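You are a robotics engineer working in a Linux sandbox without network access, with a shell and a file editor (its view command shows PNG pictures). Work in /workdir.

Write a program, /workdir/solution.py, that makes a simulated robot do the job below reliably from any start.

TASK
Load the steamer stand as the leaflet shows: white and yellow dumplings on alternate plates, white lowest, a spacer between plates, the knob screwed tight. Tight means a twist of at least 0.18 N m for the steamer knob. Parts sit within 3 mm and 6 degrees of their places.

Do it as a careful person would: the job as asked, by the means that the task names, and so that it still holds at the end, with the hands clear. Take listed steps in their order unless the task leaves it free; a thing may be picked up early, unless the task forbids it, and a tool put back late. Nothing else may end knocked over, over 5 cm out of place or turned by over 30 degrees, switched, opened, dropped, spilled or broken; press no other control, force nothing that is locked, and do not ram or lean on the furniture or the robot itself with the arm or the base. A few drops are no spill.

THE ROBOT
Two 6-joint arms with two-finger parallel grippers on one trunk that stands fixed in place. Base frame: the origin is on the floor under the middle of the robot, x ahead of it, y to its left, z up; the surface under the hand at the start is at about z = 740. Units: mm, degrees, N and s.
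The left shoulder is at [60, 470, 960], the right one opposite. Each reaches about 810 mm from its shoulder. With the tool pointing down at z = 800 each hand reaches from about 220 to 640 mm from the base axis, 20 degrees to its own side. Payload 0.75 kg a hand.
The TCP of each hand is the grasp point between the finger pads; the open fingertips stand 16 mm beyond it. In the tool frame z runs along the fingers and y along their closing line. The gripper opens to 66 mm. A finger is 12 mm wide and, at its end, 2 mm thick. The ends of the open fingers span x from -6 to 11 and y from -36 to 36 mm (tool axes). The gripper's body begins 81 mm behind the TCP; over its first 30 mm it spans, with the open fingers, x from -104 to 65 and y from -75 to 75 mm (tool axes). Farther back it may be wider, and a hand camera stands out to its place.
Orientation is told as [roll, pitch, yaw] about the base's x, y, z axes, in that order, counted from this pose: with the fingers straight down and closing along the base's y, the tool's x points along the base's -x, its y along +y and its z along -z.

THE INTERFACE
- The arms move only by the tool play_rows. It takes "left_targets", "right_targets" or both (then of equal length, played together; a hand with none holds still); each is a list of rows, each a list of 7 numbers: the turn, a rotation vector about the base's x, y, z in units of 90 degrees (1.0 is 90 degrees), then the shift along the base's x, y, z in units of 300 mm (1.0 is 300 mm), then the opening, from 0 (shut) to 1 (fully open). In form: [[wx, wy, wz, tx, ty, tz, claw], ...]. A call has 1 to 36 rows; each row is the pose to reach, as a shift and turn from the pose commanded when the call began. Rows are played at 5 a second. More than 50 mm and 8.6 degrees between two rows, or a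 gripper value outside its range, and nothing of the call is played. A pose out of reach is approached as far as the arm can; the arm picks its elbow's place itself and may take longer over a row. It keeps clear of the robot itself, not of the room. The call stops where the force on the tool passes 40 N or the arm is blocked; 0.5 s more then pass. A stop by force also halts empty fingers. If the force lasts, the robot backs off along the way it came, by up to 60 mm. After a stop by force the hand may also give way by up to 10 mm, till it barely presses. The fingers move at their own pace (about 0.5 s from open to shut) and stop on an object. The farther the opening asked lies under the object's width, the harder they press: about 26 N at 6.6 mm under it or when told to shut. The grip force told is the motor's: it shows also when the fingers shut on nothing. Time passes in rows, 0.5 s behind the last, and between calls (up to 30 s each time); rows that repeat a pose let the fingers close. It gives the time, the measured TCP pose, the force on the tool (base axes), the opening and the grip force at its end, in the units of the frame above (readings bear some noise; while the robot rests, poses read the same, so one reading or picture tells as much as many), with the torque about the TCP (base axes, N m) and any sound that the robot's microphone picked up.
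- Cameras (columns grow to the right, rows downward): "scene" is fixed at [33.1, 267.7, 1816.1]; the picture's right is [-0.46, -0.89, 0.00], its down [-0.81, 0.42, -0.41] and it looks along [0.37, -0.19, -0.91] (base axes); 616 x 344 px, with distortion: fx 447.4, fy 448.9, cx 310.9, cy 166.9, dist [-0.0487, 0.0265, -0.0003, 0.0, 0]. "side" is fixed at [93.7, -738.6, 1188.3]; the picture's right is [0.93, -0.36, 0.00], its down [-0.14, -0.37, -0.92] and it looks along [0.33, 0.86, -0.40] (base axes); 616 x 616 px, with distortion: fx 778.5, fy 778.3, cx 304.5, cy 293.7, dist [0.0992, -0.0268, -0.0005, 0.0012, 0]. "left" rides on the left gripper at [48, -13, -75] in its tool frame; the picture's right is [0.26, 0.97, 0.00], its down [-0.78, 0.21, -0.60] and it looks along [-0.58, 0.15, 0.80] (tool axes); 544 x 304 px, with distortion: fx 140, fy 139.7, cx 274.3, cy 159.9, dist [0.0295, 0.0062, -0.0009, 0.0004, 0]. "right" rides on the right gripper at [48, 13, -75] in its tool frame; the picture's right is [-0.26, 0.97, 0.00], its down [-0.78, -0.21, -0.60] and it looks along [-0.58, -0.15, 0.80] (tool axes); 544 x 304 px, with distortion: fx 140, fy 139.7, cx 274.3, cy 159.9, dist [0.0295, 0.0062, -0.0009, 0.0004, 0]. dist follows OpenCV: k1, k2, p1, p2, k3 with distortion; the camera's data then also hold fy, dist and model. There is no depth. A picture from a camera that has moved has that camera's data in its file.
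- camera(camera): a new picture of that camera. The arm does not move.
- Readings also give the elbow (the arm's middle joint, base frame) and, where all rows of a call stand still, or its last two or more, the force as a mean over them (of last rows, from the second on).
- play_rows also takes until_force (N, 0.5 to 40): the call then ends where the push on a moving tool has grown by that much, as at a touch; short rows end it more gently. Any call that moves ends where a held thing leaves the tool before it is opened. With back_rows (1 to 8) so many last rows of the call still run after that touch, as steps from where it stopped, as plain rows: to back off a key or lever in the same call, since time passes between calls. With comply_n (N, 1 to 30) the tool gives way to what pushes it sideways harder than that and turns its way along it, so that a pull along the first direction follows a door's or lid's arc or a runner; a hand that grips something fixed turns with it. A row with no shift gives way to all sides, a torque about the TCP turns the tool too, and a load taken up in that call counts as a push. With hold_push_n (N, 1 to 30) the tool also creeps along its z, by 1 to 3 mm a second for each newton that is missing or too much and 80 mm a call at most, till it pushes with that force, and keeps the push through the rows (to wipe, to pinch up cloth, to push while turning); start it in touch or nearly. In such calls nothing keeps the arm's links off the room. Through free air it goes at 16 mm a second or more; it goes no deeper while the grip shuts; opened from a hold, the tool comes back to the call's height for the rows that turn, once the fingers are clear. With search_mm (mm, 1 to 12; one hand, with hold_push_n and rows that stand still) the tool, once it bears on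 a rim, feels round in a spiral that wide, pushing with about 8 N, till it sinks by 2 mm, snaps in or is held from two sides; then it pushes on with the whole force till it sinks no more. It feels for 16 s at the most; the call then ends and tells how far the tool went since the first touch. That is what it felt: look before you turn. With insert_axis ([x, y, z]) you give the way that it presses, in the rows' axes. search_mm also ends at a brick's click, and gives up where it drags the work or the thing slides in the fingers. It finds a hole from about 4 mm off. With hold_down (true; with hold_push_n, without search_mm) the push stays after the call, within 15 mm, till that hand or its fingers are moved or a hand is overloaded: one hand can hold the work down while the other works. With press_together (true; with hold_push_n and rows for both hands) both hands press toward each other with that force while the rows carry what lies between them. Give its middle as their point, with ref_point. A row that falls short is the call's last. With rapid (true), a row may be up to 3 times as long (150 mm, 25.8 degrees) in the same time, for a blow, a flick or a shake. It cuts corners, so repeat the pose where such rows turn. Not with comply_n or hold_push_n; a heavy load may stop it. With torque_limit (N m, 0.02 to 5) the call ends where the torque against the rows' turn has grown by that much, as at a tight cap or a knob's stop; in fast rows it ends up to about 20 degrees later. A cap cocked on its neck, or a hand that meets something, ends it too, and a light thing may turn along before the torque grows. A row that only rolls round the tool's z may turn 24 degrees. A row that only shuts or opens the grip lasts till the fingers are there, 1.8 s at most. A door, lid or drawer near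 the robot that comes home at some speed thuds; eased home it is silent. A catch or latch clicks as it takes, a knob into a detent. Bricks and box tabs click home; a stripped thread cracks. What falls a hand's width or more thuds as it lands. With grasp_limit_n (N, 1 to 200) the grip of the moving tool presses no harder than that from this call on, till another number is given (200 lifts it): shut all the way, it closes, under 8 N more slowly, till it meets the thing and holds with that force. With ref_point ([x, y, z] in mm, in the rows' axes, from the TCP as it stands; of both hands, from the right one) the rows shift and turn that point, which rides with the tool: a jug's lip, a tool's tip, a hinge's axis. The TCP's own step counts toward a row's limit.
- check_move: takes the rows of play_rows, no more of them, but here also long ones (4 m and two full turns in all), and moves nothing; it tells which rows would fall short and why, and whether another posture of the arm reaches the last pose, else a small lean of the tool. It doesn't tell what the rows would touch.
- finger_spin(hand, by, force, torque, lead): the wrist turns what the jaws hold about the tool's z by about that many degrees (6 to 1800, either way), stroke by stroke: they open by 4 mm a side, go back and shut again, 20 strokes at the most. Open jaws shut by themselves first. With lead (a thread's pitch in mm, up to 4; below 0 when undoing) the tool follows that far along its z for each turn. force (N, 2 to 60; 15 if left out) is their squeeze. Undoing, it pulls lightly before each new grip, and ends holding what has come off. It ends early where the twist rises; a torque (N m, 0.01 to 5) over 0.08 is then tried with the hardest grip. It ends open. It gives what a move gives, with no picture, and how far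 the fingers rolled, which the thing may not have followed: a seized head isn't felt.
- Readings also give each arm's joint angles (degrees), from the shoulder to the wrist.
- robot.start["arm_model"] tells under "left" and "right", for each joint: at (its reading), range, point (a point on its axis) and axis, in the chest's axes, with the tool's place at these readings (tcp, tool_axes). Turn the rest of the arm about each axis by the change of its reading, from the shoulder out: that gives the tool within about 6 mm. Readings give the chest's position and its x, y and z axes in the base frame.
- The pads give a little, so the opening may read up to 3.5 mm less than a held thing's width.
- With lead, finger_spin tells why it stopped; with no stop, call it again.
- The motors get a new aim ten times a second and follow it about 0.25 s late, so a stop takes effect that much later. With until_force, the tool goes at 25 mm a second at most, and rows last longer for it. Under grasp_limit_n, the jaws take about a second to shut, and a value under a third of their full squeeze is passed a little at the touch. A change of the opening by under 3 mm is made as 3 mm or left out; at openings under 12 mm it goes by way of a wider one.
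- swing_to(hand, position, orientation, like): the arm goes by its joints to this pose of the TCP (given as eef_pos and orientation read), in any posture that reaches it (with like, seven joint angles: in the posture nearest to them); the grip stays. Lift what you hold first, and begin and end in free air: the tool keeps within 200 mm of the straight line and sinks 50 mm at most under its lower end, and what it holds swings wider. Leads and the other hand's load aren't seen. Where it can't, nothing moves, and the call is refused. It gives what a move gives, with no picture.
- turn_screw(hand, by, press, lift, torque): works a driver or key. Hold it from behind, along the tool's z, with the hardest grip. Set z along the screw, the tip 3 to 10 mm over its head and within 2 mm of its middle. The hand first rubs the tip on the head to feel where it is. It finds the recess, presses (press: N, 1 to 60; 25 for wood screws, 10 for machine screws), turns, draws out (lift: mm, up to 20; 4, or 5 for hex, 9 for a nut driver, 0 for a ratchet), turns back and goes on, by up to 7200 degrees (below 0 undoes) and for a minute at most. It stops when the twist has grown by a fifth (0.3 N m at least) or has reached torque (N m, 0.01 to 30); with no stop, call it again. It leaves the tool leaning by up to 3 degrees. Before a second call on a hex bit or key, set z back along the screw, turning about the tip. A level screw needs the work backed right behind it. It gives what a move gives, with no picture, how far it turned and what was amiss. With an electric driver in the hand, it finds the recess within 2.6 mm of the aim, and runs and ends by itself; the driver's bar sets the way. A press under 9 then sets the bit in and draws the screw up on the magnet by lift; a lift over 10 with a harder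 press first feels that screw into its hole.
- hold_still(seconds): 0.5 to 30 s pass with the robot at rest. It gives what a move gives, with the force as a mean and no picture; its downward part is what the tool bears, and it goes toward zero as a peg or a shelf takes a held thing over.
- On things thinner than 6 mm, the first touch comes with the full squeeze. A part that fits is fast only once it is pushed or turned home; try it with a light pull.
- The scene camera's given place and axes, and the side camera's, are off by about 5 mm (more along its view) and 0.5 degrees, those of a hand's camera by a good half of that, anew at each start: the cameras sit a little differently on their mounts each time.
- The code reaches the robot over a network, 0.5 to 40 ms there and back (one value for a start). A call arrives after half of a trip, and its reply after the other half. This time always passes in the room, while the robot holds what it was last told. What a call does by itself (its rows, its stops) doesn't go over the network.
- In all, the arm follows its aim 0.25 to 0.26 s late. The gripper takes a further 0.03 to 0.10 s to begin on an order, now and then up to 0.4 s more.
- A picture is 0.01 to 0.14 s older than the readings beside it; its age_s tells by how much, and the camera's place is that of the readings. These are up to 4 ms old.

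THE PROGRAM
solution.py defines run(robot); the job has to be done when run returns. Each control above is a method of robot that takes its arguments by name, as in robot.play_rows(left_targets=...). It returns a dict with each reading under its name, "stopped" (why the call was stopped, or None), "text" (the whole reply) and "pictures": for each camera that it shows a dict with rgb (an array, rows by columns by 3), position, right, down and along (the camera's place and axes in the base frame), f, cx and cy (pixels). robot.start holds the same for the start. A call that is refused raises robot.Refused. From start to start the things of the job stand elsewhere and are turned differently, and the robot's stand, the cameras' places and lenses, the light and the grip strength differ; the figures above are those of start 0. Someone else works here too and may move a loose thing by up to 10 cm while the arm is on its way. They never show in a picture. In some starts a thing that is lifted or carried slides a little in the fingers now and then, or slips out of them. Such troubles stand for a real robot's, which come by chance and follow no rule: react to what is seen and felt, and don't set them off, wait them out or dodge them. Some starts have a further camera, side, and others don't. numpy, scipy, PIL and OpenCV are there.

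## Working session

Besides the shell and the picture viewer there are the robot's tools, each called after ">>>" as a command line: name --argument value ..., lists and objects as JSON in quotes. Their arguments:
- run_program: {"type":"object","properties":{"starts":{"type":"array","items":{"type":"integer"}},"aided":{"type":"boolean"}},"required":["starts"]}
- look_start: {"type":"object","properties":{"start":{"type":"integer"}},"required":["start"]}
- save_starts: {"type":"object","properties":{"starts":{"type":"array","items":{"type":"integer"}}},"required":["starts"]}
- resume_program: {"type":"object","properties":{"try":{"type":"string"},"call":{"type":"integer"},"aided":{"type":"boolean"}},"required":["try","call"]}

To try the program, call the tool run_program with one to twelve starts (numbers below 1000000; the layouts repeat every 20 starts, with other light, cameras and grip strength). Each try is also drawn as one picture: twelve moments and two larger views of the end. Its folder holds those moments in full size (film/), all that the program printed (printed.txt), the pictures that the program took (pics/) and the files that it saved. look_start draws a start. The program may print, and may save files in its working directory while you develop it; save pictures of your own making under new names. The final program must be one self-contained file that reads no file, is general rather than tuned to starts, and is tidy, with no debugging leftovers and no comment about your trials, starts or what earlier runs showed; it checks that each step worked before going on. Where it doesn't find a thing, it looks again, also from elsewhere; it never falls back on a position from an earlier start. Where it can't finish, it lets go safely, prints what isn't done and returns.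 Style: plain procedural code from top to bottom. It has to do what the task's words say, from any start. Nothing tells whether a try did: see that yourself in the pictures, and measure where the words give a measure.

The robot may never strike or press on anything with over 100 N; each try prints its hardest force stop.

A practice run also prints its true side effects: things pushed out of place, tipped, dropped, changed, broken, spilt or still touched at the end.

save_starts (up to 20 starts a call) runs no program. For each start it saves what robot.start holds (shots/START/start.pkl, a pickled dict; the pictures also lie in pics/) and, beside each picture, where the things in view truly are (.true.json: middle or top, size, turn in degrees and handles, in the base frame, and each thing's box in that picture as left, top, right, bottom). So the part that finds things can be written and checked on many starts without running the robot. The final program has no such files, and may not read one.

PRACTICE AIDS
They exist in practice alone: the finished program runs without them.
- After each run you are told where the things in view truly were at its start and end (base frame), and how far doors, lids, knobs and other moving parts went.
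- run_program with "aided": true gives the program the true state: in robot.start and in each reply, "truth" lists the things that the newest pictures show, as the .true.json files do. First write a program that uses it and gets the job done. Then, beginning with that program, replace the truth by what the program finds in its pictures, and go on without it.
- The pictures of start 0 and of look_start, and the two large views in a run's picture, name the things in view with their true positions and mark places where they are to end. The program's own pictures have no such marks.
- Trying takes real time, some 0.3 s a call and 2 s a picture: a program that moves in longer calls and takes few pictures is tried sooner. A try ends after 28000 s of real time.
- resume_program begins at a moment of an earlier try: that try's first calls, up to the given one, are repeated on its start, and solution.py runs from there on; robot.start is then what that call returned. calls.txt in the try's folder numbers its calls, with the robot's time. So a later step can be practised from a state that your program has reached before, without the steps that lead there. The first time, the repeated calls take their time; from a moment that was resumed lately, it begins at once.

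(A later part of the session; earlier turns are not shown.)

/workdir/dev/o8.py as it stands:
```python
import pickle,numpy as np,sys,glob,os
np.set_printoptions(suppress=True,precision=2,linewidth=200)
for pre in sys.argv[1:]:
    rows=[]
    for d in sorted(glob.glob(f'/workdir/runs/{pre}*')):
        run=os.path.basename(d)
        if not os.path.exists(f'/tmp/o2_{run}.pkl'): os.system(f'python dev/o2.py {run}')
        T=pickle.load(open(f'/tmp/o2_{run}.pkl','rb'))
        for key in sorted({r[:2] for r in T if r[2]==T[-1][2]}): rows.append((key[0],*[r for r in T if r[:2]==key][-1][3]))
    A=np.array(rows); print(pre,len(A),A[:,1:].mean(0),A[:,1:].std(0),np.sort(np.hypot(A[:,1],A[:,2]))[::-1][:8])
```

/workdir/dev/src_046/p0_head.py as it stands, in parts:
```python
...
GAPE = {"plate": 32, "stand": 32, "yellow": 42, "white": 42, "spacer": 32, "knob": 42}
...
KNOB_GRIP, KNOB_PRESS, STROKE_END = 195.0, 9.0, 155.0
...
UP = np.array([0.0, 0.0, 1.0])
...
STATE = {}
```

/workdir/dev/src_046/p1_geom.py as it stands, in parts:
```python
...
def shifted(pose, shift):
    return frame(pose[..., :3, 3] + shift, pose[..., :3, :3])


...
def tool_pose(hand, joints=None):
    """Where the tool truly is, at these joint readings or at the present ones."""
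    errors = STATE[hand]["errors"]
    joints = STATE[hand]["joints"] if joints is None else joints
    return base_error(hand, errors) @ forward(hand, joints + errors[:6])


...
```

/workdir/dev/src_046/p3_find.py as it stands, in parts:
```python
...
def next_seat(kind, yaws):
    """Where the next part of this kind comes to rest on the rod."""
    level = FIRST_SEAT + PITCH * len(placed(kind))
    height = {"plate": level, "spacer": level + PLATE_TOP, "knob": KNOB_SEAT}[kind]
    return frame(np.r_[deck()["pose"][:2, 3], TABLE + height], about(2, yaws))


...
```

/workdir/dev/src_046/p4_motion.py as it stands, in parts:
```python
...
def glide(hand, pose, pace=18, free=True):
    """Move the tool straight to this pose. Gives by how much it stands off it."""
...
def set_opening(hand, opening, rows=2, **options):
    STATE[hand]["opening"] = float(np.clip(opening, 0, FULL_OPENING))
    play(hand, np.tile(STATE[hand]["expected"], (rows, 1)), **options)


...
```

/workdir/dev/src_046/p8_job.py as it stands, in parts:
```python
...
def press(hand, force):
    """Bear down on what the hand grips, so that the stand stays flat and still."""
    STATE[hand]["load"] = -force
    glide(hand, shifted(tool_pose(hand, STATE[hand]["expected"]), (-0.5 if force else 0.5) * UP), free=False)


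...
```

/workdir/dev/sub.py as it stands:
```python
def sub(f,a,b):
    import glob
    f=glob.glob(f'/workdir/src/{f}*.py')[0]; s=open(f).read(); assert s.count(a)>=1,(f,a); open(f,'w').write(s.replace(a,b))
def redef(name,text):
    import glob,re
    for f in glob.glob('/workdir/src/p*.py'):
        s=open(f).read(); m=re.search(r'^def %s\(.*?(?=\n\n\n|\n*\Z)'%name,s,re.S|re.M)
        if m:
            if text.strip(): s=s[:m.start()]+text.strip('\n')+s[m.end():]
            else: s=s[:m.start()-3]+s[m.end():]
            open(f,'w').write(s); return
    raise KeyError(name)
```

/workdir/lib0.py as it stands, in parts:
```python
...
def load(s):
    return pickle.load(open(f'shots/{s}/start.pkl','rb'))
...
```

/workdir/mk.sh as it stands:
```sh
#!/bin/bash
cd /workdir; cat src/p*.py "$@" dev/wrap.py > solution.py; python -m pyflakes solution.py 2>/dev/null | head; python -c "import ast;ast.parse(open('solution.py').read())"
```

```bash
cd /workdir && python - <<'E'
import sys,re; sys.path.insert(0,'dev')
from sub import sub, redef
redef('press','''def press(hand, force):
    """Bear down on what the hand grips, so that the stand stays flat and still."""
    STATE[hand]["load"] = -force
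    glide(hand, shifted(tool_pose(hand, STATE[hand]["expected"]), -0.5 * UP), free=False)


def release_knob(hand):
    """Open the fingers while they still bear down: a stand that drops even slightly jolts the dumplings."""
    set_opening(hand, GAPE["knob"], 3)
    STATE[hand]["load"] = 0.0
''')
sub('p8','''        press(hand, 0)
        set_opening(hand, GAPE["knob"])
''','''        release_knob(hand)
''')
sub('p8','glide(hand, shifted(lowest, 6 * UP), 4, free=False)','glide(hand, shifted(lowest, 6 * UP), 1.5, free=False)')
sub('p8','''            glide(hand, lowest, 4, free=False)
            knob["pose"], arm["holds"] = next_seat("knob", 0), None
            set_opening(hand, GAPE["knob"])
''','''            glide(hand, lowest, 1, free=False)
            press(hand, KNOB_PRESS)
            knob["pose"], arm["holds"] = next_seat("knob", 0), None
            release_knob(hand)
''')
sub('p8','glide(hand, shifted(tool_pose(hand), 18 * UP))','glide(hand, shifted(tool_pose(hand, STATE[hand]["expected"]), 18 * UP))')
E
cat > dev/o13.py <<'E'
"""how far the top dumplings moved over the knob stage"""
import sys,glob,os,pickle,numpy as np,warnings; warnings.simplefilter('ignore')
for pre in sys.argv[1:]:
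    A=[]
    for d in sorted(glob.glob(f'/workdir/runs/{pre}*')):
        run=os.path.basename(d)
        if not os.path.exists(f'/tmp/o11_{run}.pkl'): os.system(f'python dev/o11.py {run} >/dev/null 2>&1')
        if not os.path.exists(f'/tmp/o11_{run}.pkl'): continue
        R=pickle.load(open(f'/tmp/o11_{run}.pkl','rb')); j=R[-1][1]
        O=np.array([R[0][4]]+[r[4] for r in R if abs(r[1]-j)<10]); out=[]
        for k in range(3):
            o=O[:,k][~np.isnan(O[:,k,0])]
            if len(o)>3: e=o[-2:].mean(0)-o[:2].mean(0); A.append(e); out.append('%.1f'%np.hypot(*e))
        print(run[-3:],'drift %.0f'%np.hypot(*(R[-1][2]-R[0][2])),'yaw %.1f'%(R[-1][3]-R[0][3]),*out,end=' | ')
    A=np.array(A); print('\n',pre,A.mean(0).round(2),A.std(0).round(2))
E
python dev/o13.py 046; ./mk.sh; rm -rf dev/src_047; cp -r src dev/src_047; python dev/sim.py 9
```

```text
103 drift 6 yaw -4.4 0.2 0.2 0.9 | 108 drift 4 yaw 0.5 1.3 0.5 | 109 drift 5 yaw 0.5 4.3 2.9 1.7 | 111 drift 3 yaw -1.9 1.2 0.4 | 113 drift 3 yaw -0.7 0.9 1.6 0.5 | 114 drift 2 yaw 0.1 0.3 0.3 0.1 | 116 drift 7 yaw -3.2 0.5 0.3 | 118 drift 1 yaw 0.5 0.5 0.3 0.4 | 120 drift 6 yaw -5.0 1.4 0.5 | 121 drift 5 yaw 0.6 0.3 0.3 | 126 drift 11 yaw 2.9 1.1 0.4 | 130 drift 5 yaw -0.8 1.1 0.7 0.5 | 
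 046 [-0.32 -0.05] [0.79 0.88]
9 True 22  t11 [] []
```

>>> run_program --starts '[109,111,121,93,120,114]' --aided true

```text
start 109: the program ran to its end; ended at 1250 s after 845 calls; force stops 0; side effects: none; picture: runs/047_start109/film.png
truly, at the start (base frame, mm): steamer stand middle [419.0, -40.0, 826.0], turned -98.0 degrees; steamer plate middle [308.0, 171.0, 754.0], turned -93.0 degrees; white dumpling middle [363.0, -259.0, 759.0], turned 14.0 degrees; white dumpling middle [352.0, -317.0, 759.0], turned 40.0 degrees; white dumpling middle [340.0, -373.0, 759.0], turned -62.0 degrees; brass spacer middle [245.0, 16.0, 750.0], turned -65.0 degrees; steamer plate middle [498.0, 175.0, 754.0], turned -65.0 degrees; yellow dumpling middle [475.0, -279.0, 759.0], turned -8.0 degrees; yellow dumpling middle [464.0, -335.0, 759.0], turned -167.0 degrees; yellow dumpling middle [454.0, -393.0, 759.0], turned 112.0 degrees; brass spacer middle [311.0, -23.0, 750.0], turned -105.0 degrees; steamer plate middle [316.0, 355.0, 754.0], turned -37.0 degrees; white dumpling middle [419.0, -270.0, 759.0], turned -132.0 degrees; white dumpling middle [408.0, -325.0, 759.0], turned 2.0 degrees; white dumpling middle [397.0, -381.0, 759.0], turned 42.0 degrees; brass spacer middle [340.0, -149.0, 750.0], turned 95.0 degrees
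truly, at the end (base frame, mm): steamer stand middle [439.0, -98.0, 826.0], turned -98.0 degrees; steamer plate middle [439.0, -98.0, 805.0], turned -17.0 degrees; white dumpling middle [409.0, -67.0, 768.0], turned 75.0 degrees; white dumpling middle [481.0, -88.0, 852.0], turned 129.0 degrees; white dumpling middle [408.0, -67.0, 852.0], turned 26.0 degrees; brass spacer middle [439.0, -98.0, 872.0], turned -95.0 degrees; steamer plate middle [439.0, -98.0, 889.0], turned -136.0 degrees; yellow dumpling middle [451.0, -55.0, 810.0], turned 9.0 degrees; yellow dumpling middle [396.0, -107.0, 810.0], turned -127.0 degrees; yellow dumpling middle [468.0, -129.0, 894.0], turned -169.0 degrees; brass spacer middle [439.0, -98.0, 830.0], turned -126.0 degrees; steamer plate middle [439.0, -98.0, 763.0], turned 164.0 degrees; white dumpling middle [482.0, -88.0, 768.0], turned -112.0 degrees; white dumpling middle [428.0, -139.0, 768.0], turned -19.0 degrees; white dumpling middle [427.0, -139.0, 852.0], turned -19.0 degrees; brass spacer middle [439.0, -98.0, 788.0], turned 134.0 degrees
Mishap: the knob cannot be made out.
The steamer is loaded and its knob is tight.
calls 846 pics 184 cpu 80

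start 111: the program ran to its end; ended at 1479 s after 1017 calls; force stops 0; side effects: none; picture: runs/047_start111/film.png
truly, at the start (base frame, mm): steamer stand middle [503.0, -145.0, 826.0], turned -86.0 degrees; steamer plate middle [366.0, 75.0, 754.0], turned -90.0 degrees; white dumpling middle [343.0, -408.0, 759.0], turned 48.0 degrees; white dumpling middle [366.0, -463.0, 759.0], turned 74.0 degrees; white dumpling middle [387.0, -516.0, 759.0], turned -28.0 degrees; brass spacer middle [301.0, -42.0, 750.0], turned -150.0 degrees; steamer plate middle [593.0, 59.0, 754.0], turned -82.0 degrees; yellow dumpling middle [447.0, -364.0, 759.0], turned 26.0 degrees; yellow dumpling middle [469.0, -416.0, 759.0], turned -134.0 degrees; yellow dumpling middle [493.0, -470.0, 759.0], turned 146.0 degrees; brass spacer middle [428.0, -34.0, 750.0], turned -73.0 degrees; steamer plate middle [362.0, 267.0, 754.0], turned -40.0 degrees; white dumpling middle [395.0, -386.0, 759.0], turned -99.0 degrees; white dumpling middle [416.0, -439.0, 759.0], turned 36.0 degrees; white dumpling middle [438.0, -492.0, 759.0], turned 75.0 degrees; brass spacer middle [330.0, -170.0, 750.0], turned -3.0 degrees
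truly, at the end (base frame, mm): steamer stand middle [435.0, -108.0, 826.0], turned -87.0 degrees; steamer plate middle [435.0, -109.0, 763.0], turned -135.0 degrees; white dumpling middle [466.0, -139.0, 768.0], turned -11.0 degrees; white dumpling middle [446.0, -66.0, 852.0], turned 17.0 degrees; white dumpling middle [393.0, -119.0, 852.0], turned 73.0 degrees; brass spacer middle [435.0, -108.0, 830.0], turned -178.0 degrees; steamer plate middle [435.0, -108.0, 889.0], turned -74.0 degrees; yellow dumpling middle [404.0, -78.0, 810.0], turned 107.0 degrees; yellow dumpling middle [476.0, -96.0, 894.0], turned -53.0 degrees; yellow dumpling middle [424.0, -151.0, 894.0], turned -163.0 degrees; brass spacer middle [435.0, -109.0, 872.0], turned -92.0 degrees; steamer plate middle [435.0, -109.0, 847.0], turned -135.0 degrees; white dumpling middle [445.0, -67.0, 768.0], turned -36.0 degrees; white dumpling middle [394.0, -120.0, 768.0], turned 107.0 degrees; white dumpling middle [464.0, -137.0, 852.0], turned 6.0 degrees; brass spacer middle [435.0, -109.0, 788.0], turned -32.0 degrees
Mishap: the dumpling does not stay in the middle of its well.
Mishap: the yellow dumpling is not where it should be.
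The steamer is loaded and its knob is tight.
calls 1018 pics 202 cpu 78

start 121: the program ran to its end; ended at 1344 s after 892 calls; force stops 0; side effects: none; picture: runs/047_start121/film.png
truly, at the start (base frame, mm): steamer stand middle [471.0, 15.0, 826.0], turned -74.0 degrees; steamer plate middle [308.0, 213.0, 754.0], turned -86.0 degrees; white dumpling middle [326.0, -209.0, 759.0], turned 31.0 degrees; white dumpling middle [332.0, -268.0, 759.0], turned 57.0 degrees; white dumpling middle [337.0, -325.0, 759.0], turned -45.0 degrees; brass spacer middle [324.0, -8.0, 750.0], turned -126.0 degrees; steamer plate middle [508.0, 229.0, 754.0], turned -71.0 degrees; yellow dumpling middle [438.0, -196.0, 759.0], turned 9.0 degrees; yellow dumpling middle [445.0, -253.0, 759.0], turned -150.0 degrees; yellow dumpling middle [452.0, -311.0, 759.0], turned 129.0 degrees; brass spacer middle [278.0, 60.0, 750.0], turned -67.0 degrees; steamer plate middle [316.0, 405.0, 754.0], turned -40.0 degrees; white dumpling middle [382.0, -203.0, 759.0], turned -115.0 degrees; white dumpling middle [388.0, -259.0, 759.0], turned 19.0 degrees; white dumpling middle [394.0, -316.0, 759.0], turned 59.0 degrees; brass spacer middle [269.0, 20.0, 750.0], turned -89.0 degrees
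truly, at the end (base frame, mm): steamer stand middle [416.0, -68.0, 826.0], turned -78.0 degrees; steamer plate middle [416.0, -69.0, 763.0], turned -12.0 degrees; white dumpling middle [447.0, -98.0, 768.0], turned -29.0 degrees; white dumpling middle [427.0, -27.0, 852.0], turned 0.0 degrees; white dumpling middle [374.0, -80.0, 852.0], turned 45.0 degrees; brass spacer middle [417.0, -68.0, 788.0], turned -84.0 degrees; steamer plate middle [417.0, -68.0, 889.0], turned -72.0 degrees; yellow dumpling middle [384.0, -39.0, 810.0], turned 29.0 degrees; yellow dumpling middle [408.0, -111.0, 810.0], turned -99.0 degrees; yellow dumpling middle [386.0, -39.0, 894.0], turned -161.0 degrees; brass spacer middle [417.0, -68.0, 872.0], turned -78.0 degrees; steamer plate middle [417.0, -68.0, 805.0], turned 48.0 degrees; white dumpling middle [425.0, -26.0, 768.0], turned -106.0 degrees; white dumpling middle [375.0, -81.0, 768.0], turned 58.0 degrees; white dumpling middle [447.0, -97.0, 852.0], turned -32.0 degrees; brass spacer middle [417.0, -68.0, 830.0], turned -104.0 degrees
Mishap: the plate slipped out of the fingers.
The steamer is loaded and its knob is tight.
calls 893 pics 185 cpu 76

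start 93: the program ran to its end; ended at 1205 s after 808 calls; force stops 0; side effects: none; picture: runs/047_start93/film.png
truly, at the start (base frame, mm): steamer stand middle [530.0, -54.0, 826.0], turned 43.0 degrees; steamer plate middle [407.0, 166.0, 754.0], turned -84.0 degrees; white dumpling middle [430.0, -237.0, 759.0], turned 13.0 degrees; white dumpling middle [418.0, -296.0, 759.0], turned 39.0 degrees; white dumpling middle [405.0, -351.0, 759.0], turned -63.0 degrees; brass spacer middle [341.0, 41.0, 750.0], turned -58.0 degrees; steamer plate middle [622.0, 159.0, 754.0], turned -65.0 degrees; yellow dumpling middle [541.0, -260.0, 759.0], turned -9.0 degrees; yellow dumpling middle [530.0, -316.0, 759.0], turned -168.0 degrees; yellow dumpling middle [518.0, -374.0, 759.0], turned 111.0 degrees; brass spacer middle [408.0, -14.0, 750.0], turned -70.0 degrees; steamer plate middle [405.0, 355.0, 754.0], turned -40.0 degrees; white dumpling middle [486.0, -250.0, 759.0], turned -133.0 degrees; white dumpling middle [474.0, -305.0, 759.0], turned 1.0 degrees; white dumpling middle [461.0, -361.0, 759.0], turned 41.0 degrees; brass spacer middle [338.0, -53.0, 750.0], turned -92.0 degrees
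truly, at the end (base frame, mm): steamer stand middle [446.0, -104.0, 826.0], turned 45.0 degrees; steamer plate middle [447.0, -105.0, 763.0], turned -136.0 degrees; white dumpling middle [458.0, -63.0, 768.0], turned 34.0 degrees; white dumpling middle [405.0, -115.0, 768.0], turned 82.0 degrees; white dumpling middle [405.0, -113.0, 852.0], turned -2.0 degrees; brass spacer middle [446.0, -104.0, 872.0], turned -87.0 degrees; steamer plate middle [446.0, -104.0, 889.0], turned -76.0 degrees; yellow dumpling middle [490.0, -96.0, 810.0], turned 26.0 degrees; yellow dumpling middle [418.0, -74.0, 810.0], turned -127.0 degrees; yellow dumpling middle [416.0, -73.0, 894.0], turned 161.0 degrees; brass spacer middle [447.0, -105.0, 830.0], turned -89.0 degrees; steamer plate middle [447.0, -105.0, 805.0], turned 163.0 degrees; white dumpling middle [477.0, -137.0, 768.0], turned -133.0 degrees; white dumpling middle [459.0, -63.0, 852.0], turned -49.0 degrees; white dumpling middle [474.0, -137.0, 852.0], turned -40.0 degrees; brass spacer middle [447.0, -104.0, 788.0], turned -74.0 degrees
The steamer is loaded and its knob is tight.
calls 809 pics 161 cpu 67

start 120: the program ran to its end; ended at 1313 s after 921 calls; force stops 0; side effects: none; picture: runs/047_start120/film.png
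truly, at the start (base frame, mm): steamer stand middle [384.0, 64.0, 826.0], turned -95.0 degrees; steamer plate middle [266.0, 275.0, 754.0], turned -90.0 degrees; white dumpling middle [351.0, -130.0, 759.0], turned 5.0 degrees; white dumpling middle [330.0, -186.0, 759.0], turned 31.0 degrees; white dumpling middle [308.0, -239.0, 759.0], turned -72.0 degrees; brass spacer middle [286.0, 122.0, 750.0], turned -115.0 degrees; steamer plate middle [457.0, 266.0, 754.0], turned -60.0 degrees; yellow dumpling middle [457.0, -170.0, 759.0], turned -18.0 degrees; yellow dumpling middle [437.0, -223.0, 759.0], turned -177.0 degrees; yellow dumpling middle [417.0, -279.0, 759.0], turned 103.0 degrees; brass spacer middle [272.0, 78.0, 750.0], turned -75.0 degrees; steamer plate middle [258.0, 474.0, 754.0], turned -40.0 degrees; white dumpling middle [404.0, -151.0, 759.0], turned -142.0 degrees; white dumpling middle [383.0, -203.0, 759.0], turned -8.0 degrees; white dumpling middle [363.0, -257.0, 759.0], turned 32.0 degrees; brass spacer middle [308.0, -52.0, 750.0], turned -90.0 degrees
truly, at the end (base frame, mm): steamer stand middle [382.0, 51.0, 826.0], turned -93.0 degrees; steamer plate middle [382.0, 51.0, 805.0], turned 176.0 degrees; white dumpling middle [386.0, 94.0, 768.0], turned -14.0 degrees; white dumpling middle [343.0, 31.0, 768.0], turned -8.0 degrees; white dumpling middle [419.0, 29.0, 852.0], turned -131.0 degrees; brass spacer middle [382.0, 51.0, 788.0], turned -96.0 degrees; steamer plate middle [382.0, 51.0, 763.0], turned -123.0 degrees; yellow dumpling middle [420.0, 71.0, 810.0], turned 12.0 degrees; yellow dumpling middle [346.0, 75.0, 810.0], turned -107.0 degrees; yellow dumpling middle [347.0, 74.0, 894.0], turned -168.0 degrees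; brass spacer middle [382.0, 51.0, 830.0], turned -97.0 degrees; steamer plate middle [382.0, 51.0, 847.0], turned 118.0 degrees; white dumpling middle [418.0, 28.0, 768.0], turned -163.0 degrees; white dumpling middle [384.0, 94.0, 852.0], turned -67.0 degrees; white dumpling middle [343.0, 31.0, 852.0], turned 111.0 degrees; brass spacer middle [383.0, 51.0, 872.0], turned -134.0 degrees
The steamer is loaded and its knob is tight.
calls 922 pics 178 cpu 74

start 114: the program ran to its end; ended at 1121 s after 748 calls; force stops 0; side effects: none; picture: runs/047_start114/film.png
truly, at the start (base frame, mm): steamer stand middle [426.0, -49.0, 826.0], turned -60.0 degrees; steamer plate middle [306.0, 169.0, 754.0], turned -95.0 degrees; white dumpling middle [407.0, -224.0, 759.0], turned -1.0 degrees; white dumpling middle [381.0, -278.0, 759.0], turned 25.0 degrees; white dumpling middle [355.0, -328.0, 759.0], turned -77.0 degrees; brass spacer middle [264.0, 55.0, 750.0], turned -80.0 degrees; steamer plate middle [513.0, 164.0, 754.0], turned -70.0 degrees; yellow dumpling middle [509.0, -273.0, 759.0], turned -23.0 degrees; yellow dumpling middle [485.0, -324.0, 759.0], turned 178.0 degrees; yellow dumpling middle [459.0, -377.0, 759.0], turned 97.0 degrees; brass spacer middle [305.0, 55.0, 750.0], turned -103.0 degrees; steamer plate middle [310.0, 384.0, 754.0], turned -40.0 degrees; white dumpling middle [458.0, -249.0, 759.0], turned -147.0 degrees; white dumpling middle [433.0, -299.0, 759.0], turned -13.0 degrees; white dumpling middle [407.0, -351.0, 759.0], turned 27.0 degrees; brass spacer middle [248.0, -22.0, 750.0], turned -67.0 degrees
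truly, at the end (base frame, mm): steamer stand middle [415.0, -79.0, 826.0], turned -58.0 degrees; steamer plate middle [415.0, -78.0, 847.0], turned 166.0 degrees; white dumpling middle [456.0, -65.0, 768.0], turned 136.0 degrees; white dumpling middle [405.0, -120.0, 768.0], turned 15.0 degrees; white dumpling middle [384.0, -49.0, 852.0], turned 12.0 degrees; brass spacer middle [415.0, -78.0, 872.0], turned -101.0 degrees; steamer plate middle [415.0, -79.0, 889.0], turned -132.0 degrees; yellow dumpling middle [424.0, -36.0, 810.0], turned -14.0 degrees; yellow dumpling middle [447.0, -109.0, 810.0], turned 178.0 degrees; yellow dumpling middle [447.0, -108.0, 894.0], turned 157.0 degrees; brass spacer middle [415.0, -79.0, 788.0], turned -92.0 degrees; steamer plate middle [415.0, -79.0, 805.0], turned 108.0 degrees; white dumpling middle [383.0, -48.0, 768.0], turned -105.0 degrees; white dumpling middle [457.0, -67.0, 852.0], turned 47.0 degrees; white dumpling middle [405.0, -119.0, 852.0], turned -3.0 degrees; brass spacer middle [415.0, -79.0, 830.0], turned -128.0 degrees
The steamer is loaded and its knob is tight.
calls 749 pics 155 cpu 68
```

```bash
cd /workdir && python dev/o13.py 047; python dev/o8.py 047; for d in runs/047*; do echo $d; grep -i screwed $d/printed.txt | tail -1; done
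```

```text
109 drift 2 yaw -0.3 0.2 0.2 0.6 | 111 drift 2 yaw 1.9 0.2 | 114 drift 2 yaw 0.4 0.4 0.5 0.6 | 120 drift 3 yaw -0.4 0.5 0.5 | 121 drift 2 yaw -0.0 0.6 0.3 0.5 | t93 drift 3 yaw 1.8 0.4 0.3 1.0 | 
 047 [0.05 0.08] [0.31 0.37]
047 40 [ 0.26 -0.06] [0.84 0.76] [2.44 2.21 1.96 1.77 1.75 1.47 1.41 1.4 ]
runs/047_start109
runs/047_start111
runs/047_start114
runs/047_start120
runs/047_start121
runs/047_start93
```

```bash
cd /workdir && wc -l src/*.py && ls dev runs | head -150
```

```text
  101 src/p0_head.py
  175 src/p1_geom.py
  247 src/p2_vision.py
  316 src/p3_find.py
  128 src/p4_motion.py
  227 src/p5_plan.py
  192 src/p6_survey.py
  316 src/p7_skills.py
  380 src/p8_job.py
 2082 total
dev:
a1.pkl
a1.py
a2.pkl
a2.py
a3.py
a4.py
a5.py
a6.py
a7.py
b1.py
b2.py
b3.py
base.py
c1.py
c2.py
c3.py
c4.py
c5.py
c6.py
c7.py
cal0.py
cen1.pkl
cen10.pkl
cen11.pkl
cen17.pkl
cen2.pkl
cen4.pkl
cen6.pkl
cen9.pkl
chk039.py
chk046.py
chk_tail.py
d1.py
d2.py
d3.py
d4.py
d5.py
d6.py
d7.py
dr.py
drop.py
drop2.py
e1.py
e10.py
e2.py
e3.py
e4.py
e5.py
e6.py
e6lib.py
e7.py
e8.py
e9.py
err0.pkl
err1.pkl
err10.pkl
err11.pkl
err17.pkl
err2.pkl
err4.pkl
err6.pkl
err9.pkl
f1.py
f9.py
g1.py
g2.py
g3.py
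g4.py
g5.py
g6.py
h1.py
h2.py
h3.py
h4.py
h5.py
h6.py
h7.py
h8.py
h9.py
i1.py
i2.py
i3.py
i4.py
i5.py
j1.py
j2.py
j3.py
k1.py
k2.py
k3.py
k4.py
k9.py
knobtop.pkl
lg.py
lib0.py
m1.py
m2.py
m3.py
m4.py
m5.py
m6.py
m7.py
m8.py
m9.py
n1.py
n2.py
n3.py
o1.py
o10.py
o11.py
o12.py
o13.py
o2.py
o3.py
o4.py
o5.py
o6.py
o7.py
o8.py
o9.py
of.py
off.py
ok_left.npy
ok_right.npy
pv.py
r1.py
res.py
rot.py
sim.py
sim2.py
sim3.py
sim4.py
slim
slim.py
slips.py
solution_032.py
solution_038.py
solution_039.py
solution_046.py
src_032
src_038
src_042
src_043
src_044
src_045
src_046
src_047
state0.pkl
state1.pkl
```

```bash
cd /workdir && grep -n CREEP src/*.py; for d in runs/047*; do echo $d; ls $d | head -20 | tr '\n' ' '; echo; tail -5 $d/printed.txt | cut -c1-200; done
```

```text
src/p0_head.py:92:CREEP, DRAG = 0.5, 1.0  # allowances: turning the knob shakes dumplings inward and drags the top plate round
src/p3_find.py:216:    return frame(apply(deck()["pose"], well + CREEP * unit(well) + WELL_FLOOR * UP), about(2, YAWS))
runs/047_start109
calls.txt film film.png log.pkl pics printed.txt solution.py trace.txt 
Mishap: the knob cannot be made out.
The steamer is loaded and its knob is tight.
calls 846 pics 184 cpu 80
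runs/047_start111
calls.txt film film.png log.pkl pics printed.txt solution.py trace.txt 
Mishap: the dumpling does not stay in the middle of its well.
Mishap: the yellow dumpling is not where it should be.
The steamer is loaded and its knob is tight.
calls 1018 pics 202 cpu 78
runs/047_start114
calls.txt film film.png log.pkl pics printed.txt solution.py trace.txt 
The steamer is loaded and its knob is tight.
calls 749 pics 155 cpu 68
runs/047_start120
calls.txt film film.png log.pkl pics printed.txt solution.py trace.txt 
The steamer is loaded and its knob is tight.
calls 922 pics 178 cpu 74
runs/047_start121
calls.txt film film.png log.pkl pics printed.txt solution.py trace.txt 
Mishap: the plate slipped out of the fingers.
The steamer is loaded and its knob is tight.
calls 893 pics 185 cpu 76
runs/047_start93
calls.txt film film.png log.pkl pics printed.txt solution.py trace.txt 
The steamer is loaded and its knob is tight.
calls 809 pics 161 cpu 67
```

```bash
cd /workdir && cat src/p8_job.py
```

```text
# ----------------------------------------------------------------- the job

def tray_hand():
    return nearer_hand(STATE["tray"].mean(0))


def reach_excess(spots):
    """By how much the stand would be too far there for both hands to load it and one to turn the knob."""
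    reaches = [from_shoulder(hand, spots) for hand in HANDS]
    return np.maximum(np.min(reaches, 0) - UPRIGHT_REACH, np.max(reaches, 0) - LEANING_REACH)


def stand_spot(shunned=None):
    """The nearest place within reach, and away from a shunned part, to which the stand can be drawn."""
    start = np.r_[middle(deck())[:2], TABLE]
    spots = start + grid(250, 5).reshape(-1, 3)
    excess = [reach_excess(spots) / (20 if shunned else 1),
              RADIUS["stand"] - TABLE_MARGIN - inside(STATE["table"], spots)]
    for share in (1, 0.75, 0.5):
        places, radius = start + share * (spots - start), PLATE_RADIUS + 8 if share == 1 else RADIUS["stand"]
        excess.append(radius + inside(STATE["tray"], places))
        excess += [radius + PLATE_RADIUS + 7 - apart(frame(places), plate["pose"]) for plate in loose("plate")]
    costs = length(spots - start) + 30 * np.maximum(excess, 0).sum(0)
    costs += 2 * np.maximum(from_shoulder(tray_hand(), spots) - UPRIGHT_REACH - 15, 0)
    for part in loose(*STAND_ROOM):
        costs += 60 * (apart(frame(spots), part["pose"]) < STAND_ROOM[part["kind"]])
    if shunned:
        gained = apart(frame(spots), shunned["pose"]) - apart(frame(start), shunned["pose"])
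        costs += 10 * np.maximum(40 - gained, 0) + 1000 * ((spots - start) @ (middle(shunned) - start) > 0)
        for part in loose(*RESTING_LEANS):
            costs += 30 * np.maximum(PLATE_RADIUS + 20 - apart(frame(spots), part["pose"]), 0)
    return spots[costs.argmin()]


def shove_deck(hand, goal, pace):
    """Slide or turn the gripped top of the stand to this pose, let it go and measure it."""
    target = goal @ np.linalg.inv(deck()["pose"]) @ tool_pose(hand)
    shift_stand(goal, lying_on(deck()))
    glide(hand, target, pace, free=False)
    let_go(hand, goal)
    inspect(hand)


def slide_stand(spot):
    """Slide the stand to a spot. From arm's length, where the hand has to lie flat, it comes only part of the way."""
    top = deck()
    shift, tilts = (spot - middle(top)) * [1, 1, 0], TILTS[-1:]
    if arm_length(top) > LEANING_REACH + 20:
        shift, tilts = 60 * unit(shift), FAR_TILTS
    goal = shifted(top["pose"], shift)
    print("stand shift", middle(top), spot)  # DEBUG
    shove_deck(seize(top, goal[None], headroom(top), tilts), goal, 8)


def make_room(part):
    """Free a part that no hand gets at: take the dumpling next to it off the plate, or slide the stand away."""
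    cargo = sorted(lying_on(deck()), key=lambda other: length(middle(other) - middle(part)))
    neighbours = [other for other in cargo if other["kind"] in SOFT and other["placed"]]
    if neighbours and cargo[0] is part and not part["placed"]:
        stand_up(neighbours[0])
        return
    spot = stand_spot(part)
    beside = 60 < apart(part["pose"], deck()["pose"]) < 160 and middle(part)[2] < TABLE + 30
    slides = len(placed("plate")) <= LOW_STACK and apart(frame(spot), deck()["pose"]) > 8
    require(beside and slides, f"no hand gets at the {NAME[part['kind']]}")
    slide_stand(spot)


def draw_stand_near():
    """Clear the small parts out of the stand's way and slide it over the table until it is within reach."""
    for _ in range(4):
        spot, start = stand_spot(), middle(deck())
        way = [{"kind": "stand", "pose": frame(start + share * (spot - start))} for share in (1, 0.75, 0.5, 0.3)]
        for part in loose(*STAND_ROOM):
            gaps = [apart(part["pose"], stop["pose"]) for stop in way]
            if gaps[0] < STAND_ROOM[part["kind"]] or min(gaps) < RADIUS["stand"] + 28 or lean(part["pose"]) > 20:
                stand_up(part, way)
        if apart(frame(spot), deck()["pose"]) < 9:
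            return
        slide_stand(spot)


def plate_yaws(level):
    """The ways in which a plate may be turned. No well is to lie right behind the rod for the hand that fills it."""
    if not placed("plate"):
        return bearing(middle(deck()) - shoulder(tray_hand())) + STAGGER * (np.arange(6) + 0.5)
    lead = DRAG * (level == len(FILLINGS) - 1)
    return bearing(placed("plate")[0]["pose"][:3, 0]) + lead + STAGGER * (level + np.array([0, 2, 4]))


def stagger_error(plate):
    """By how much the top plate has to turn to stand crosswise to the one below it."""
    return wrapped(plate_yaws(len(placed("plate")) - 1)[0] - bearing(plate["pose"][:3, 0]), 2 * STAGGER)


def square_plate():
    """Turn the top plate by its hub until its wells lie between those of the plate below."""
    plate = deck()
    for _ in range(3):
        if abs(stagger_error(plate)) < 2.5:
            return
        print("stagger", stagger_error(plate))  # DEBUG
        hand = seize(plate, plate["pose"][None], headroom(plate))
        # The shutting fingers may turn the hub until its flats lie against them.
        confirm(plate, [look(hand)])
        shove_deck(hand, nudged(plate["pose"], np.eye(6)[5] * stagger_error(plate)), 4)
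    require(abs(stagger_error(plate)) < 3.5, "the plate does not stay turned as it should")


def put_on_rod(kind, yaws):
    """A held part hides the stand, so its hand measures that beforehand and the other keeps watch."""
    goals = next_seat(kind, yaws)
    rise = TABLE + ROD_TOP + 18 - goals[0, 2, 3]
    part = ready(kind, goals, rise)
    hand, grasp, goal, _ = plan(part, grasps(part, TILTS), goals, rise)
    require(hand, f"no hand gets at the {kind}")
    park(OTHER[hand])
    travel(hand, shifted(goal @ np.linalg.inv(part["pose"]) @ grasp, rise * UP), FULL_OPENING)
    inspect(hand)
    goals, watch = next_seat(kind, yaws), look(OTHER[hand])
    take(part, goals, rise, hands=[hand])
    thread(hand, carry(hand, goals, rise)[0], watch)
    view = inspect(hand)
    if kind == "spacer" and not brass_shows(view, part["pose"]):
        forget(part)
        raise RuntimeError("the spacer does not show on the rod")


def add_dumpling(kind, well):
    for tolerance in (1.4, 1.4, 1.4, 1.7, 2.0, 2.3):
        seated = [part for part in known(kind) if in_well(part, well, 8 if part["placed"] else tolerance)]
        if seated:
            seated[0]["placed"] = True
            return
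        dumpling = ready(kind, well_seats(well), HOVER)
        set_down(take(dumpling, well_seats(well), HOVER), well_seats(well))
        print("  off by", (dumpling["pose"] - well_seats(well)[0])[:2, 3])  # DEBUG
    raise RuntimeError("the dumpling does not stay in the middle of its well")


def fill_plate(kind):
    """Put a dumpling in each well. As one may be brushed while the next goes in, all are then measured again."""
    plate = deck()
    for tolerance in (2.0, 2.4, 2.8):
        for well in sorted(well_centres(), key=lambda well: -from_shoulder(tray_hand(), apply(plate["pose"], well))):
            add_dumpling(kind, well)
        square_plate()
        view = overlook(nearer_hand(middle(plate)), middle(plate), height=215)
        confirm(plate, [view])
        filling = [part for part in lying_on(plate) if part["kind"] == kind and part["placed"]]
        for part in filling:
            confirm(part, [view])
            part["placed"] = any(in_well(part, well, tolerance) for well in well_centres())
            print("  recheck %.1f" % min(length((part["pose"] - well_seats(well)[0])[:3, 3]) for well in well_centres()))  # DEBUG
        if all(part["placed"] for part in filling):
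            return
    raise RuntimeError("the dumplings do not stay in the middle of their wells")


def over_knob(hand, height):
    """The upright tool pose on the rod's axis from which a stroke begins."""
    joints = joints_for(hand, frame(np.r_[deck()["pose"][:2, 3], TABLE + height], attitude(0, 0)))
    joints[5] = SIDE[hand] * STROKE_END
    return tool_pose(hand, joints)


def stroke_left(hand):
    return SIDE[hand] * STATE[hand]["joints"][5] + STROKE_END


def press(hand, force):
    """Bear down on what the hand grips, so that the stand stays flat and still."""
    STATE[hand]["load"] = -force
    glide(hand, shifted(tool_pose(hand, STATE[hand]["expected"]), -0.5 * UP), free=False)


def release_knob(hand):
    """Open the fingers while they still bear down: a stand that drops even slightly jolts the dumplings."""
    set_opening(hand, GAPE["knob"], 3)
    STATE[hand]["load"] = 0.0


def plate_depth(hand):
    """How far below a hand's camera the top plate is seen to lie."""
    view = uncovered(look(hand), deck())
    found = fit([view], "plate", deck()["pose"], [3, 3, 6, 2, 2, 5], (5, 3, 2, 1.5))
    print("  depth", len(LOG) - 1, found["pose"][:3, 3], found["share"])  # DEBUG
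    return view["pose"][2, 3] - found["pose"][2, 3]


def knob_way():
    """Goals, rise, tilts and hands for the knob: the nearer hand has to hold it from straight above."""
    return next_seat("knob", YAWS), 18, np.zeros(1), [nearer_hand(middle(deck()))]


def start_knob():
    """Set the knob on the rod and turn it until its thread holds against a light pull."""
    knob = ready("knob", *knob_way())
    hand = take(knob, *knob_way())
    arm = STATE[hand]
    for aside in feel_round(2.5, 6):
        travel(hand, over_knob(hand, KNOB_GRIP + 28))
        view = look(hand)
        gauge(hand, view)
        require(length(arm["grip"][:2, 3]) < 3.5 and lean(arm["grip"]) > 174, "the knob sits askew in the fingers")
        confirm(deck(), [view])
        require(abs(stagger_error(deck())) < 4.5, "the top plate has turned")
        place = over_knob(hand, KNOB_GRIP)
        place = shifted(place, (next_seat("knob", 0) - place @ arm["grip"])[:3, 3] + aside)
        descend(hand, place, (15, 8), 0.7, 3)
        glide(hand, shifted(place, -3 * UP), 3, free=False)
        print("  knob on", (tool_pose(hand) - place)[:3, 3], arm["grip"][:3, 3])  # DEBUG
        press(hand, 4)
        print("  pressed", (tool_pose(hand) - place)[:3, 3])  # DEBUG
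        knob["placed"] = True
        roll(hand, stroke_left(hand))
        confirm(deck(), [look(hand)])
        lowest, depth = tool_pose(hand), plate_depth(hand)
        print("  rolled", (tool_pose(hand) - place)[:3, 3])  # DEBUG
        arm["load"] = 0.0
        glide(hand, shifted(lowest, 6 * UP), 1.5, free=False)
        print("  pull", (tool_pose(hand) - lowest)[:3, 3])  # DEBUG
        knob["placed"] = plate_depth(hand) - depth < 2.5
        if knob["placed"]:
            glide(hand, lowest, 1, free=False)
            press(hand, KNOB_PRESS)
            knob["pose"], arm["holds"] = next_seat("knob", 0), None
            release_knob(hand)
            return
        glide(hand, shifted(lowest, 25 * UP), 6)
    raise RuntimeError("the knob does not take the thread")


def grip_knob(hand):
    if apart(tool_pose(hand), deck()["pose"]) < 8 and lean(tool_pose(hand)) > 176:
        glide(hand, shifted(tool_pose(hand, STATE[hand]["expected"]), 18 * UP))
        roll(hand, stroke_left(hand) - 2 * STROKE_END)
    else:
        park(OTHER[hand])
        travel(hand, over_knob(hand, KNOB_GRIP + 35), GAPE["knob"])
    confirm(deck(), [look(hand)])
    descend(hand, over_knob(hand, KNOB_GRIP), (8, 0), 0.8, 2.5)
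    for squeeze in (5, 200):
        set_opening(hand, 0, 2, grasp_limit_n=squeeze)
    require(abs(STATE[hand]["width"] - GRIP_WIDTH["knob"]) < 4, "the fingers missed the knob")


def tighten_knob():
    """Screw the knob down stroke by stroke, in small steps once the twist rises.

    The twist counts from what the wrist and the free thread take by themselves.
    """
    hand = nearer_hand(middle(deck()))
    STATE["busy"] = deck()
    twist, tight = 0.0, False
    for _ in range(16):
        grip_knob(hand)
        press(hand, KNOB_PRESS)
        rising = [0.0]
        while not tight and stroke_left(hand) > 8 and len(rising) - np.argmax(rising) < 6:
            step = 8 if twist > 0.08 else 24 if STATE["screwed"] > 1400 else 105
            step = min(step, stroke_left(hand))
            STATE["twists"].append(roll(hand, step))
            STATE["screwed"] += step
            twist = STATE["twists"][-1] - np.median(STATE["twists"][:15])
            print("  screwed %.0f %.2f %.2f" % (STATE["screwed"], STATE["twists"][-1], twist), tool_pose(hand)[:3, 3], LOG[-1][2][hand + "_contact_force"], STATE[hand]["width"])  # DEBUG
            if twist > 0.08:
                rising.append(twist)
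            tight = twist > 1.45 * TIGHT or min(rising[-2:]) > 1.15 * TIGHT
        release_knob(hand)
        if tight:
            return
    raise RuntimeError("the knob does not come tight")


def withdraw():
    """Put down whatever is held and bring both hands up clear of the work."""
    for hand in HANDS:
        arm = STATE[hand]
        part = arm["holds"]
        if part and part["placed"]:
            arm["holds"] = part = None
        arm["load"] = WEIGHT.get(part["kind"], 0.0) if part else 0.0
        if not part and arm["opening"] == 0:
            set_opening(hand, arm["width"] + 12)
        pose = tool_pose(hand)
        heights = np.arange(TABLE + ROD_TOP + 60 - pose[2, 3], 0, -10)
        above = [pose for pose in shifted(pose, np.outer(heights, UP)) if joint_margin(joints_for(hand, pose)) > -3]
        if above:
            glide(hand, above[0])
        if part:
            put_aside(hand)


def tidy_up():
    """Set aside the small parts that have strayed onto a plate or too near to the stand."""
    for flat in [deck(), *loose("plate")]:
        for part in sorted(lying_on(flat), key=lambda part: -middle(part)[2]):
            seated = part["kind"] in SOFT and any(in_well(part, well, 9) for well in well_centres())
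            if not part["placed"] and not seated:
                stand_up(part)
    for part in loose(*STAND_ROOM) if placed("plate") else ():
        if apart(part["pose"], deck()["pose"]) < STAND_ROOM[part["kind"]] - 12:
            stand_up(part)


def stack_plates():
    """Put on what is still missing, in the leaflet's order."""
    if not placed("plate") or len(placed("plate")) <= LOW_STACK and reach_excess(middle(deck())) > 25:
        draw_stand_near()
    for level in range(max(len(placed("plate")) - 1, 0), len(FILLINGS)):
        if len(placed("plate")) == level:
            if level:
                # Once the stack is tall, no hand may get past it to fetch the knob.
                ready("knob", *knob_way())
            put_on_rod("plate", plate_yaws(level))
        if len(placed(*SOFT)) == 3 * level:
            square_plate()
        if len(placed("spacer")) == level < COUNT["spacer"]:
            put_on_rod("spacer", YAWS)
        fill_plate(FILLINGS[level])


def load_steamer():
    if not placed("knob"):
        stack_plates()
        start_knob()
    tighten_knob()


def attempt(*steps):
    """Take these steps in turn. Tells whether all of them went well."""
    try:
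        for step in steps:
            step()
    except (RuntimeError, STATE["robot"].Refused) as mishap:
        print(f"Mishap: {mishap}.")
        return False
    return True


def look_around():
    if "table" in STATE:
        search(middle(STATE["busy"]))
    else:
        survey()
    for kind in COUNT:
        require(not missing(kind), f"a {NAME[kind]} is not in sight")
    for part in loose(*RESTING_LEANS):
        if part["doubtful"] or lean(part["pose"]) > 20:
            STATE["busy"] = part
            examine(part)
    STATE["busy"] = deck()


def clear_hands():
    for hand in HANDS:
        park(hand)


def run(robot):
    begin(robot)
    setbacks, done = [], False
    while not done and setbacks.count(len(placed(*COUNT))) < ATTEMPTS:
        done = attempt(withdraw, look_around, tidy_up, load_steamer)
        if len(placed(*COUNT)) not in setbacks:
            STATE["failed"] = []
        STATE["failed"] += [tool_pose(hand) for hand in HANDS]
        setbacks.append(len(placed(*COUNT)))
    for _ in range(3):
        if attempt(withdraw, clear_hands):
            break
    if done:
        print("The steamer is loaded and its knob is tight.")
    else:
        left = [f"{COUNT[kind] - len(placed(kind))} x {NAME[kind]}" for kind in COUNT
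                if kind != "stand" and len(placed(kind)) < COUNT[kind]]
        print("Not done: the knob is not tight. Still to go on the stand:", ", ".join(left) or "nothing")
```

```bash
cd /workdir && for d in runs/047*; do echo $d; grep -i screwed $d/trace.txt | tail -2 | cut -c1-140; done; cat dev/o8.py; grep -n -B12 -A12 "does not stay in the middle" runs/047_start111/trace.txt | cut -c1-170 | head -90
```

```text
runs/047_start109
  screwed 1867 0.27 0.24 [436.77 -95.4  934.94] [-11.2, -11.4, 0.2] 26.4
  screwed 1875 0.34 0.32 [436.76 -95.21 934.9 ] [1.3, 0.5, 6.2] 26.4
runs/047_start111
  screwed 1866 0.25 0.21 [ 440.27 -111.03  932.  ] [3.3, 3.8, 9.8] 26.6
  screwed 1874 0.36 0.32 [ 440.27 -110.83  932.  ] [1.2, 0.7, 8.0] 26.6
runs/047_start114
  screwed 1867 0.26 0.23 [416.3  -74.85 931.89] [-4.1, -4.7, 7.0] 26.3
  screwed 1875 0.31 0.28 [416.2  -74.66 931.89] [-1.8, -2.5, 5.8] 26.3
runs/047_start120
  screwed 1890 0.26 0.21 [383.04  48.1  934.81] [4.2, -7.2, 9.6] 26.5
  screwed 1898 0.33 0.28 [382.84  48.09 934.83] [0.0, -0.9, 6.8] 26.5
runs/047_start121
  screwed 1867 0.24 0.19 [409.56 -65.66 933.09] [-7.7, -7.4, 6.2] 26.4
  screwed 1875 0.32 0.27 [409.56 -65.66 932.99] [-6.1, -5.9, 5.9] 26.4
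runs/047_start93
  screwed 1867 0.26 0.22 [ 447.85 -102.64  934.93] [4.4, 4.4, 9.0] 26.4
  screwed 1875 0.39 0.34 [ 447.85 -102.84  934.83] [-1.2, -2.2, 6.1] 26.4
import pickle,numpy as np,sys,glob,os
np.set_printoptions(suppress=True,precision=2,linewidth=200)
for pre in sys.argv[1:]:
    rows=[]
    for d in sorted(glob.glob(f'/workdir/runs/{pre}*')):
        run=os.path.basename(d)
        if not os.path.exists(f'/tmp/o2_{run}.pkl'): os.system(f'python dev/o2.py {run}')
        T=pickle.load(open(f'/tmp/o2_{run}.pkl','rb'))
        for key in sorted({r[:2] for r in T if r[2]==T[-1][2]}): rows.append((key[0],*[r for r in T if r[:2]==key][-1][3]))
    A=np.array(rows); print(pre,len(A),A[:,1:].mean(0),A[:,1:].std(0),np.sort(np.hypot(A[:,1],A[:,2]))[::-1][:8])
105-  locate 300 right white [453.94 -70.42 752.74] [-2.22 -0.62] yaw 60.0 score 0.94 share 1.00 
106-  off by [-2.22 -0.62]
107-== take white 301 right head -20 tilt 47
108-  locate 304 right white [454.16 -70.51 752.74] [ 0.23 -0.08] yaw 60.0 score 0.95 share 0.97 
109-  width 30.0
110-  gauge 311 [-0.07 -0.19  1.23] [-0.01 -0.02 -0.01] share 0.67 0.65 width 30.0
111-  gauge 313 [ 0.17 -0.74 -0.42] [-0.03 -0.   -0.03] share 0.65 0.60 width 30.0
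112-  locate 313 right plate [ 443.74 -111.37  749.45] [0.08 0.09] yaw -46.3 score 0.61 share 0.89 
113-  set down [0.38 0.72 2.44]
114-  locate 325 right plate [ 443.4  -111.47  749.38] [-0.34 -0.1 ] yaw -46.4 score 0.84 share 0.93 
115-  locate 325 right white [454.43 -70.   752.74] [-1.25 -0.26] yaw 60.3 score 0.95 share 1.00 
116-  off by [-1.25 -0.26]
117:Mishap: the dumpling does not stay in the middle of its well.
118-  locate 338 right plate [ 443.45 -111.08  749.37] [0.05 0.39] yaw -46.4 score 0.93 share 0.96 
119-  locate 338 right spacer [486.44  32.16 739.94] [-0.22 -1.23] yaw 10.0 score 0.92 share 0.78 
120-  locate 338 right white [454.72 -69.49 752.65] [0.25 0.12] yaw 60.3 score 0.95 share 0.91 
121-== take white 339 right head 150 tilt 30
122-  locate 342 right white [ 346.95 -409.28  743.53] [-0.66  1.19] yaw -0.0 score 0.85 share 0.95 
123-  width 28.2
124-  gauge 348 [-0.99  0.56 -0.67] [0.01 0.01 0.01] share 0.66 0.63 width 28.3
125-  gauge 350 [-0.05  0.21  0.3 ] [-0.    0.01 -0.  ] share 0.64 0.64 width 28.3
126-  locate 350 right plate [ 443.55 -111.07  749.57] [0.11 0.01] yaw -46.6 score 0.89 share 0.95 
127-  set down [0.09 0.41 1.36]
128-  locate 361 right plate [ 443.54 -111.3   749.5 ] [-0.01 -0.22] yaw -46.4 score 0.91 share 0.97 
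129-  locate 361 right white [ 473.41 -142.43  752.75] [-0.12  0.38] yaw -60.0 score 0.94 share 1.00 
```

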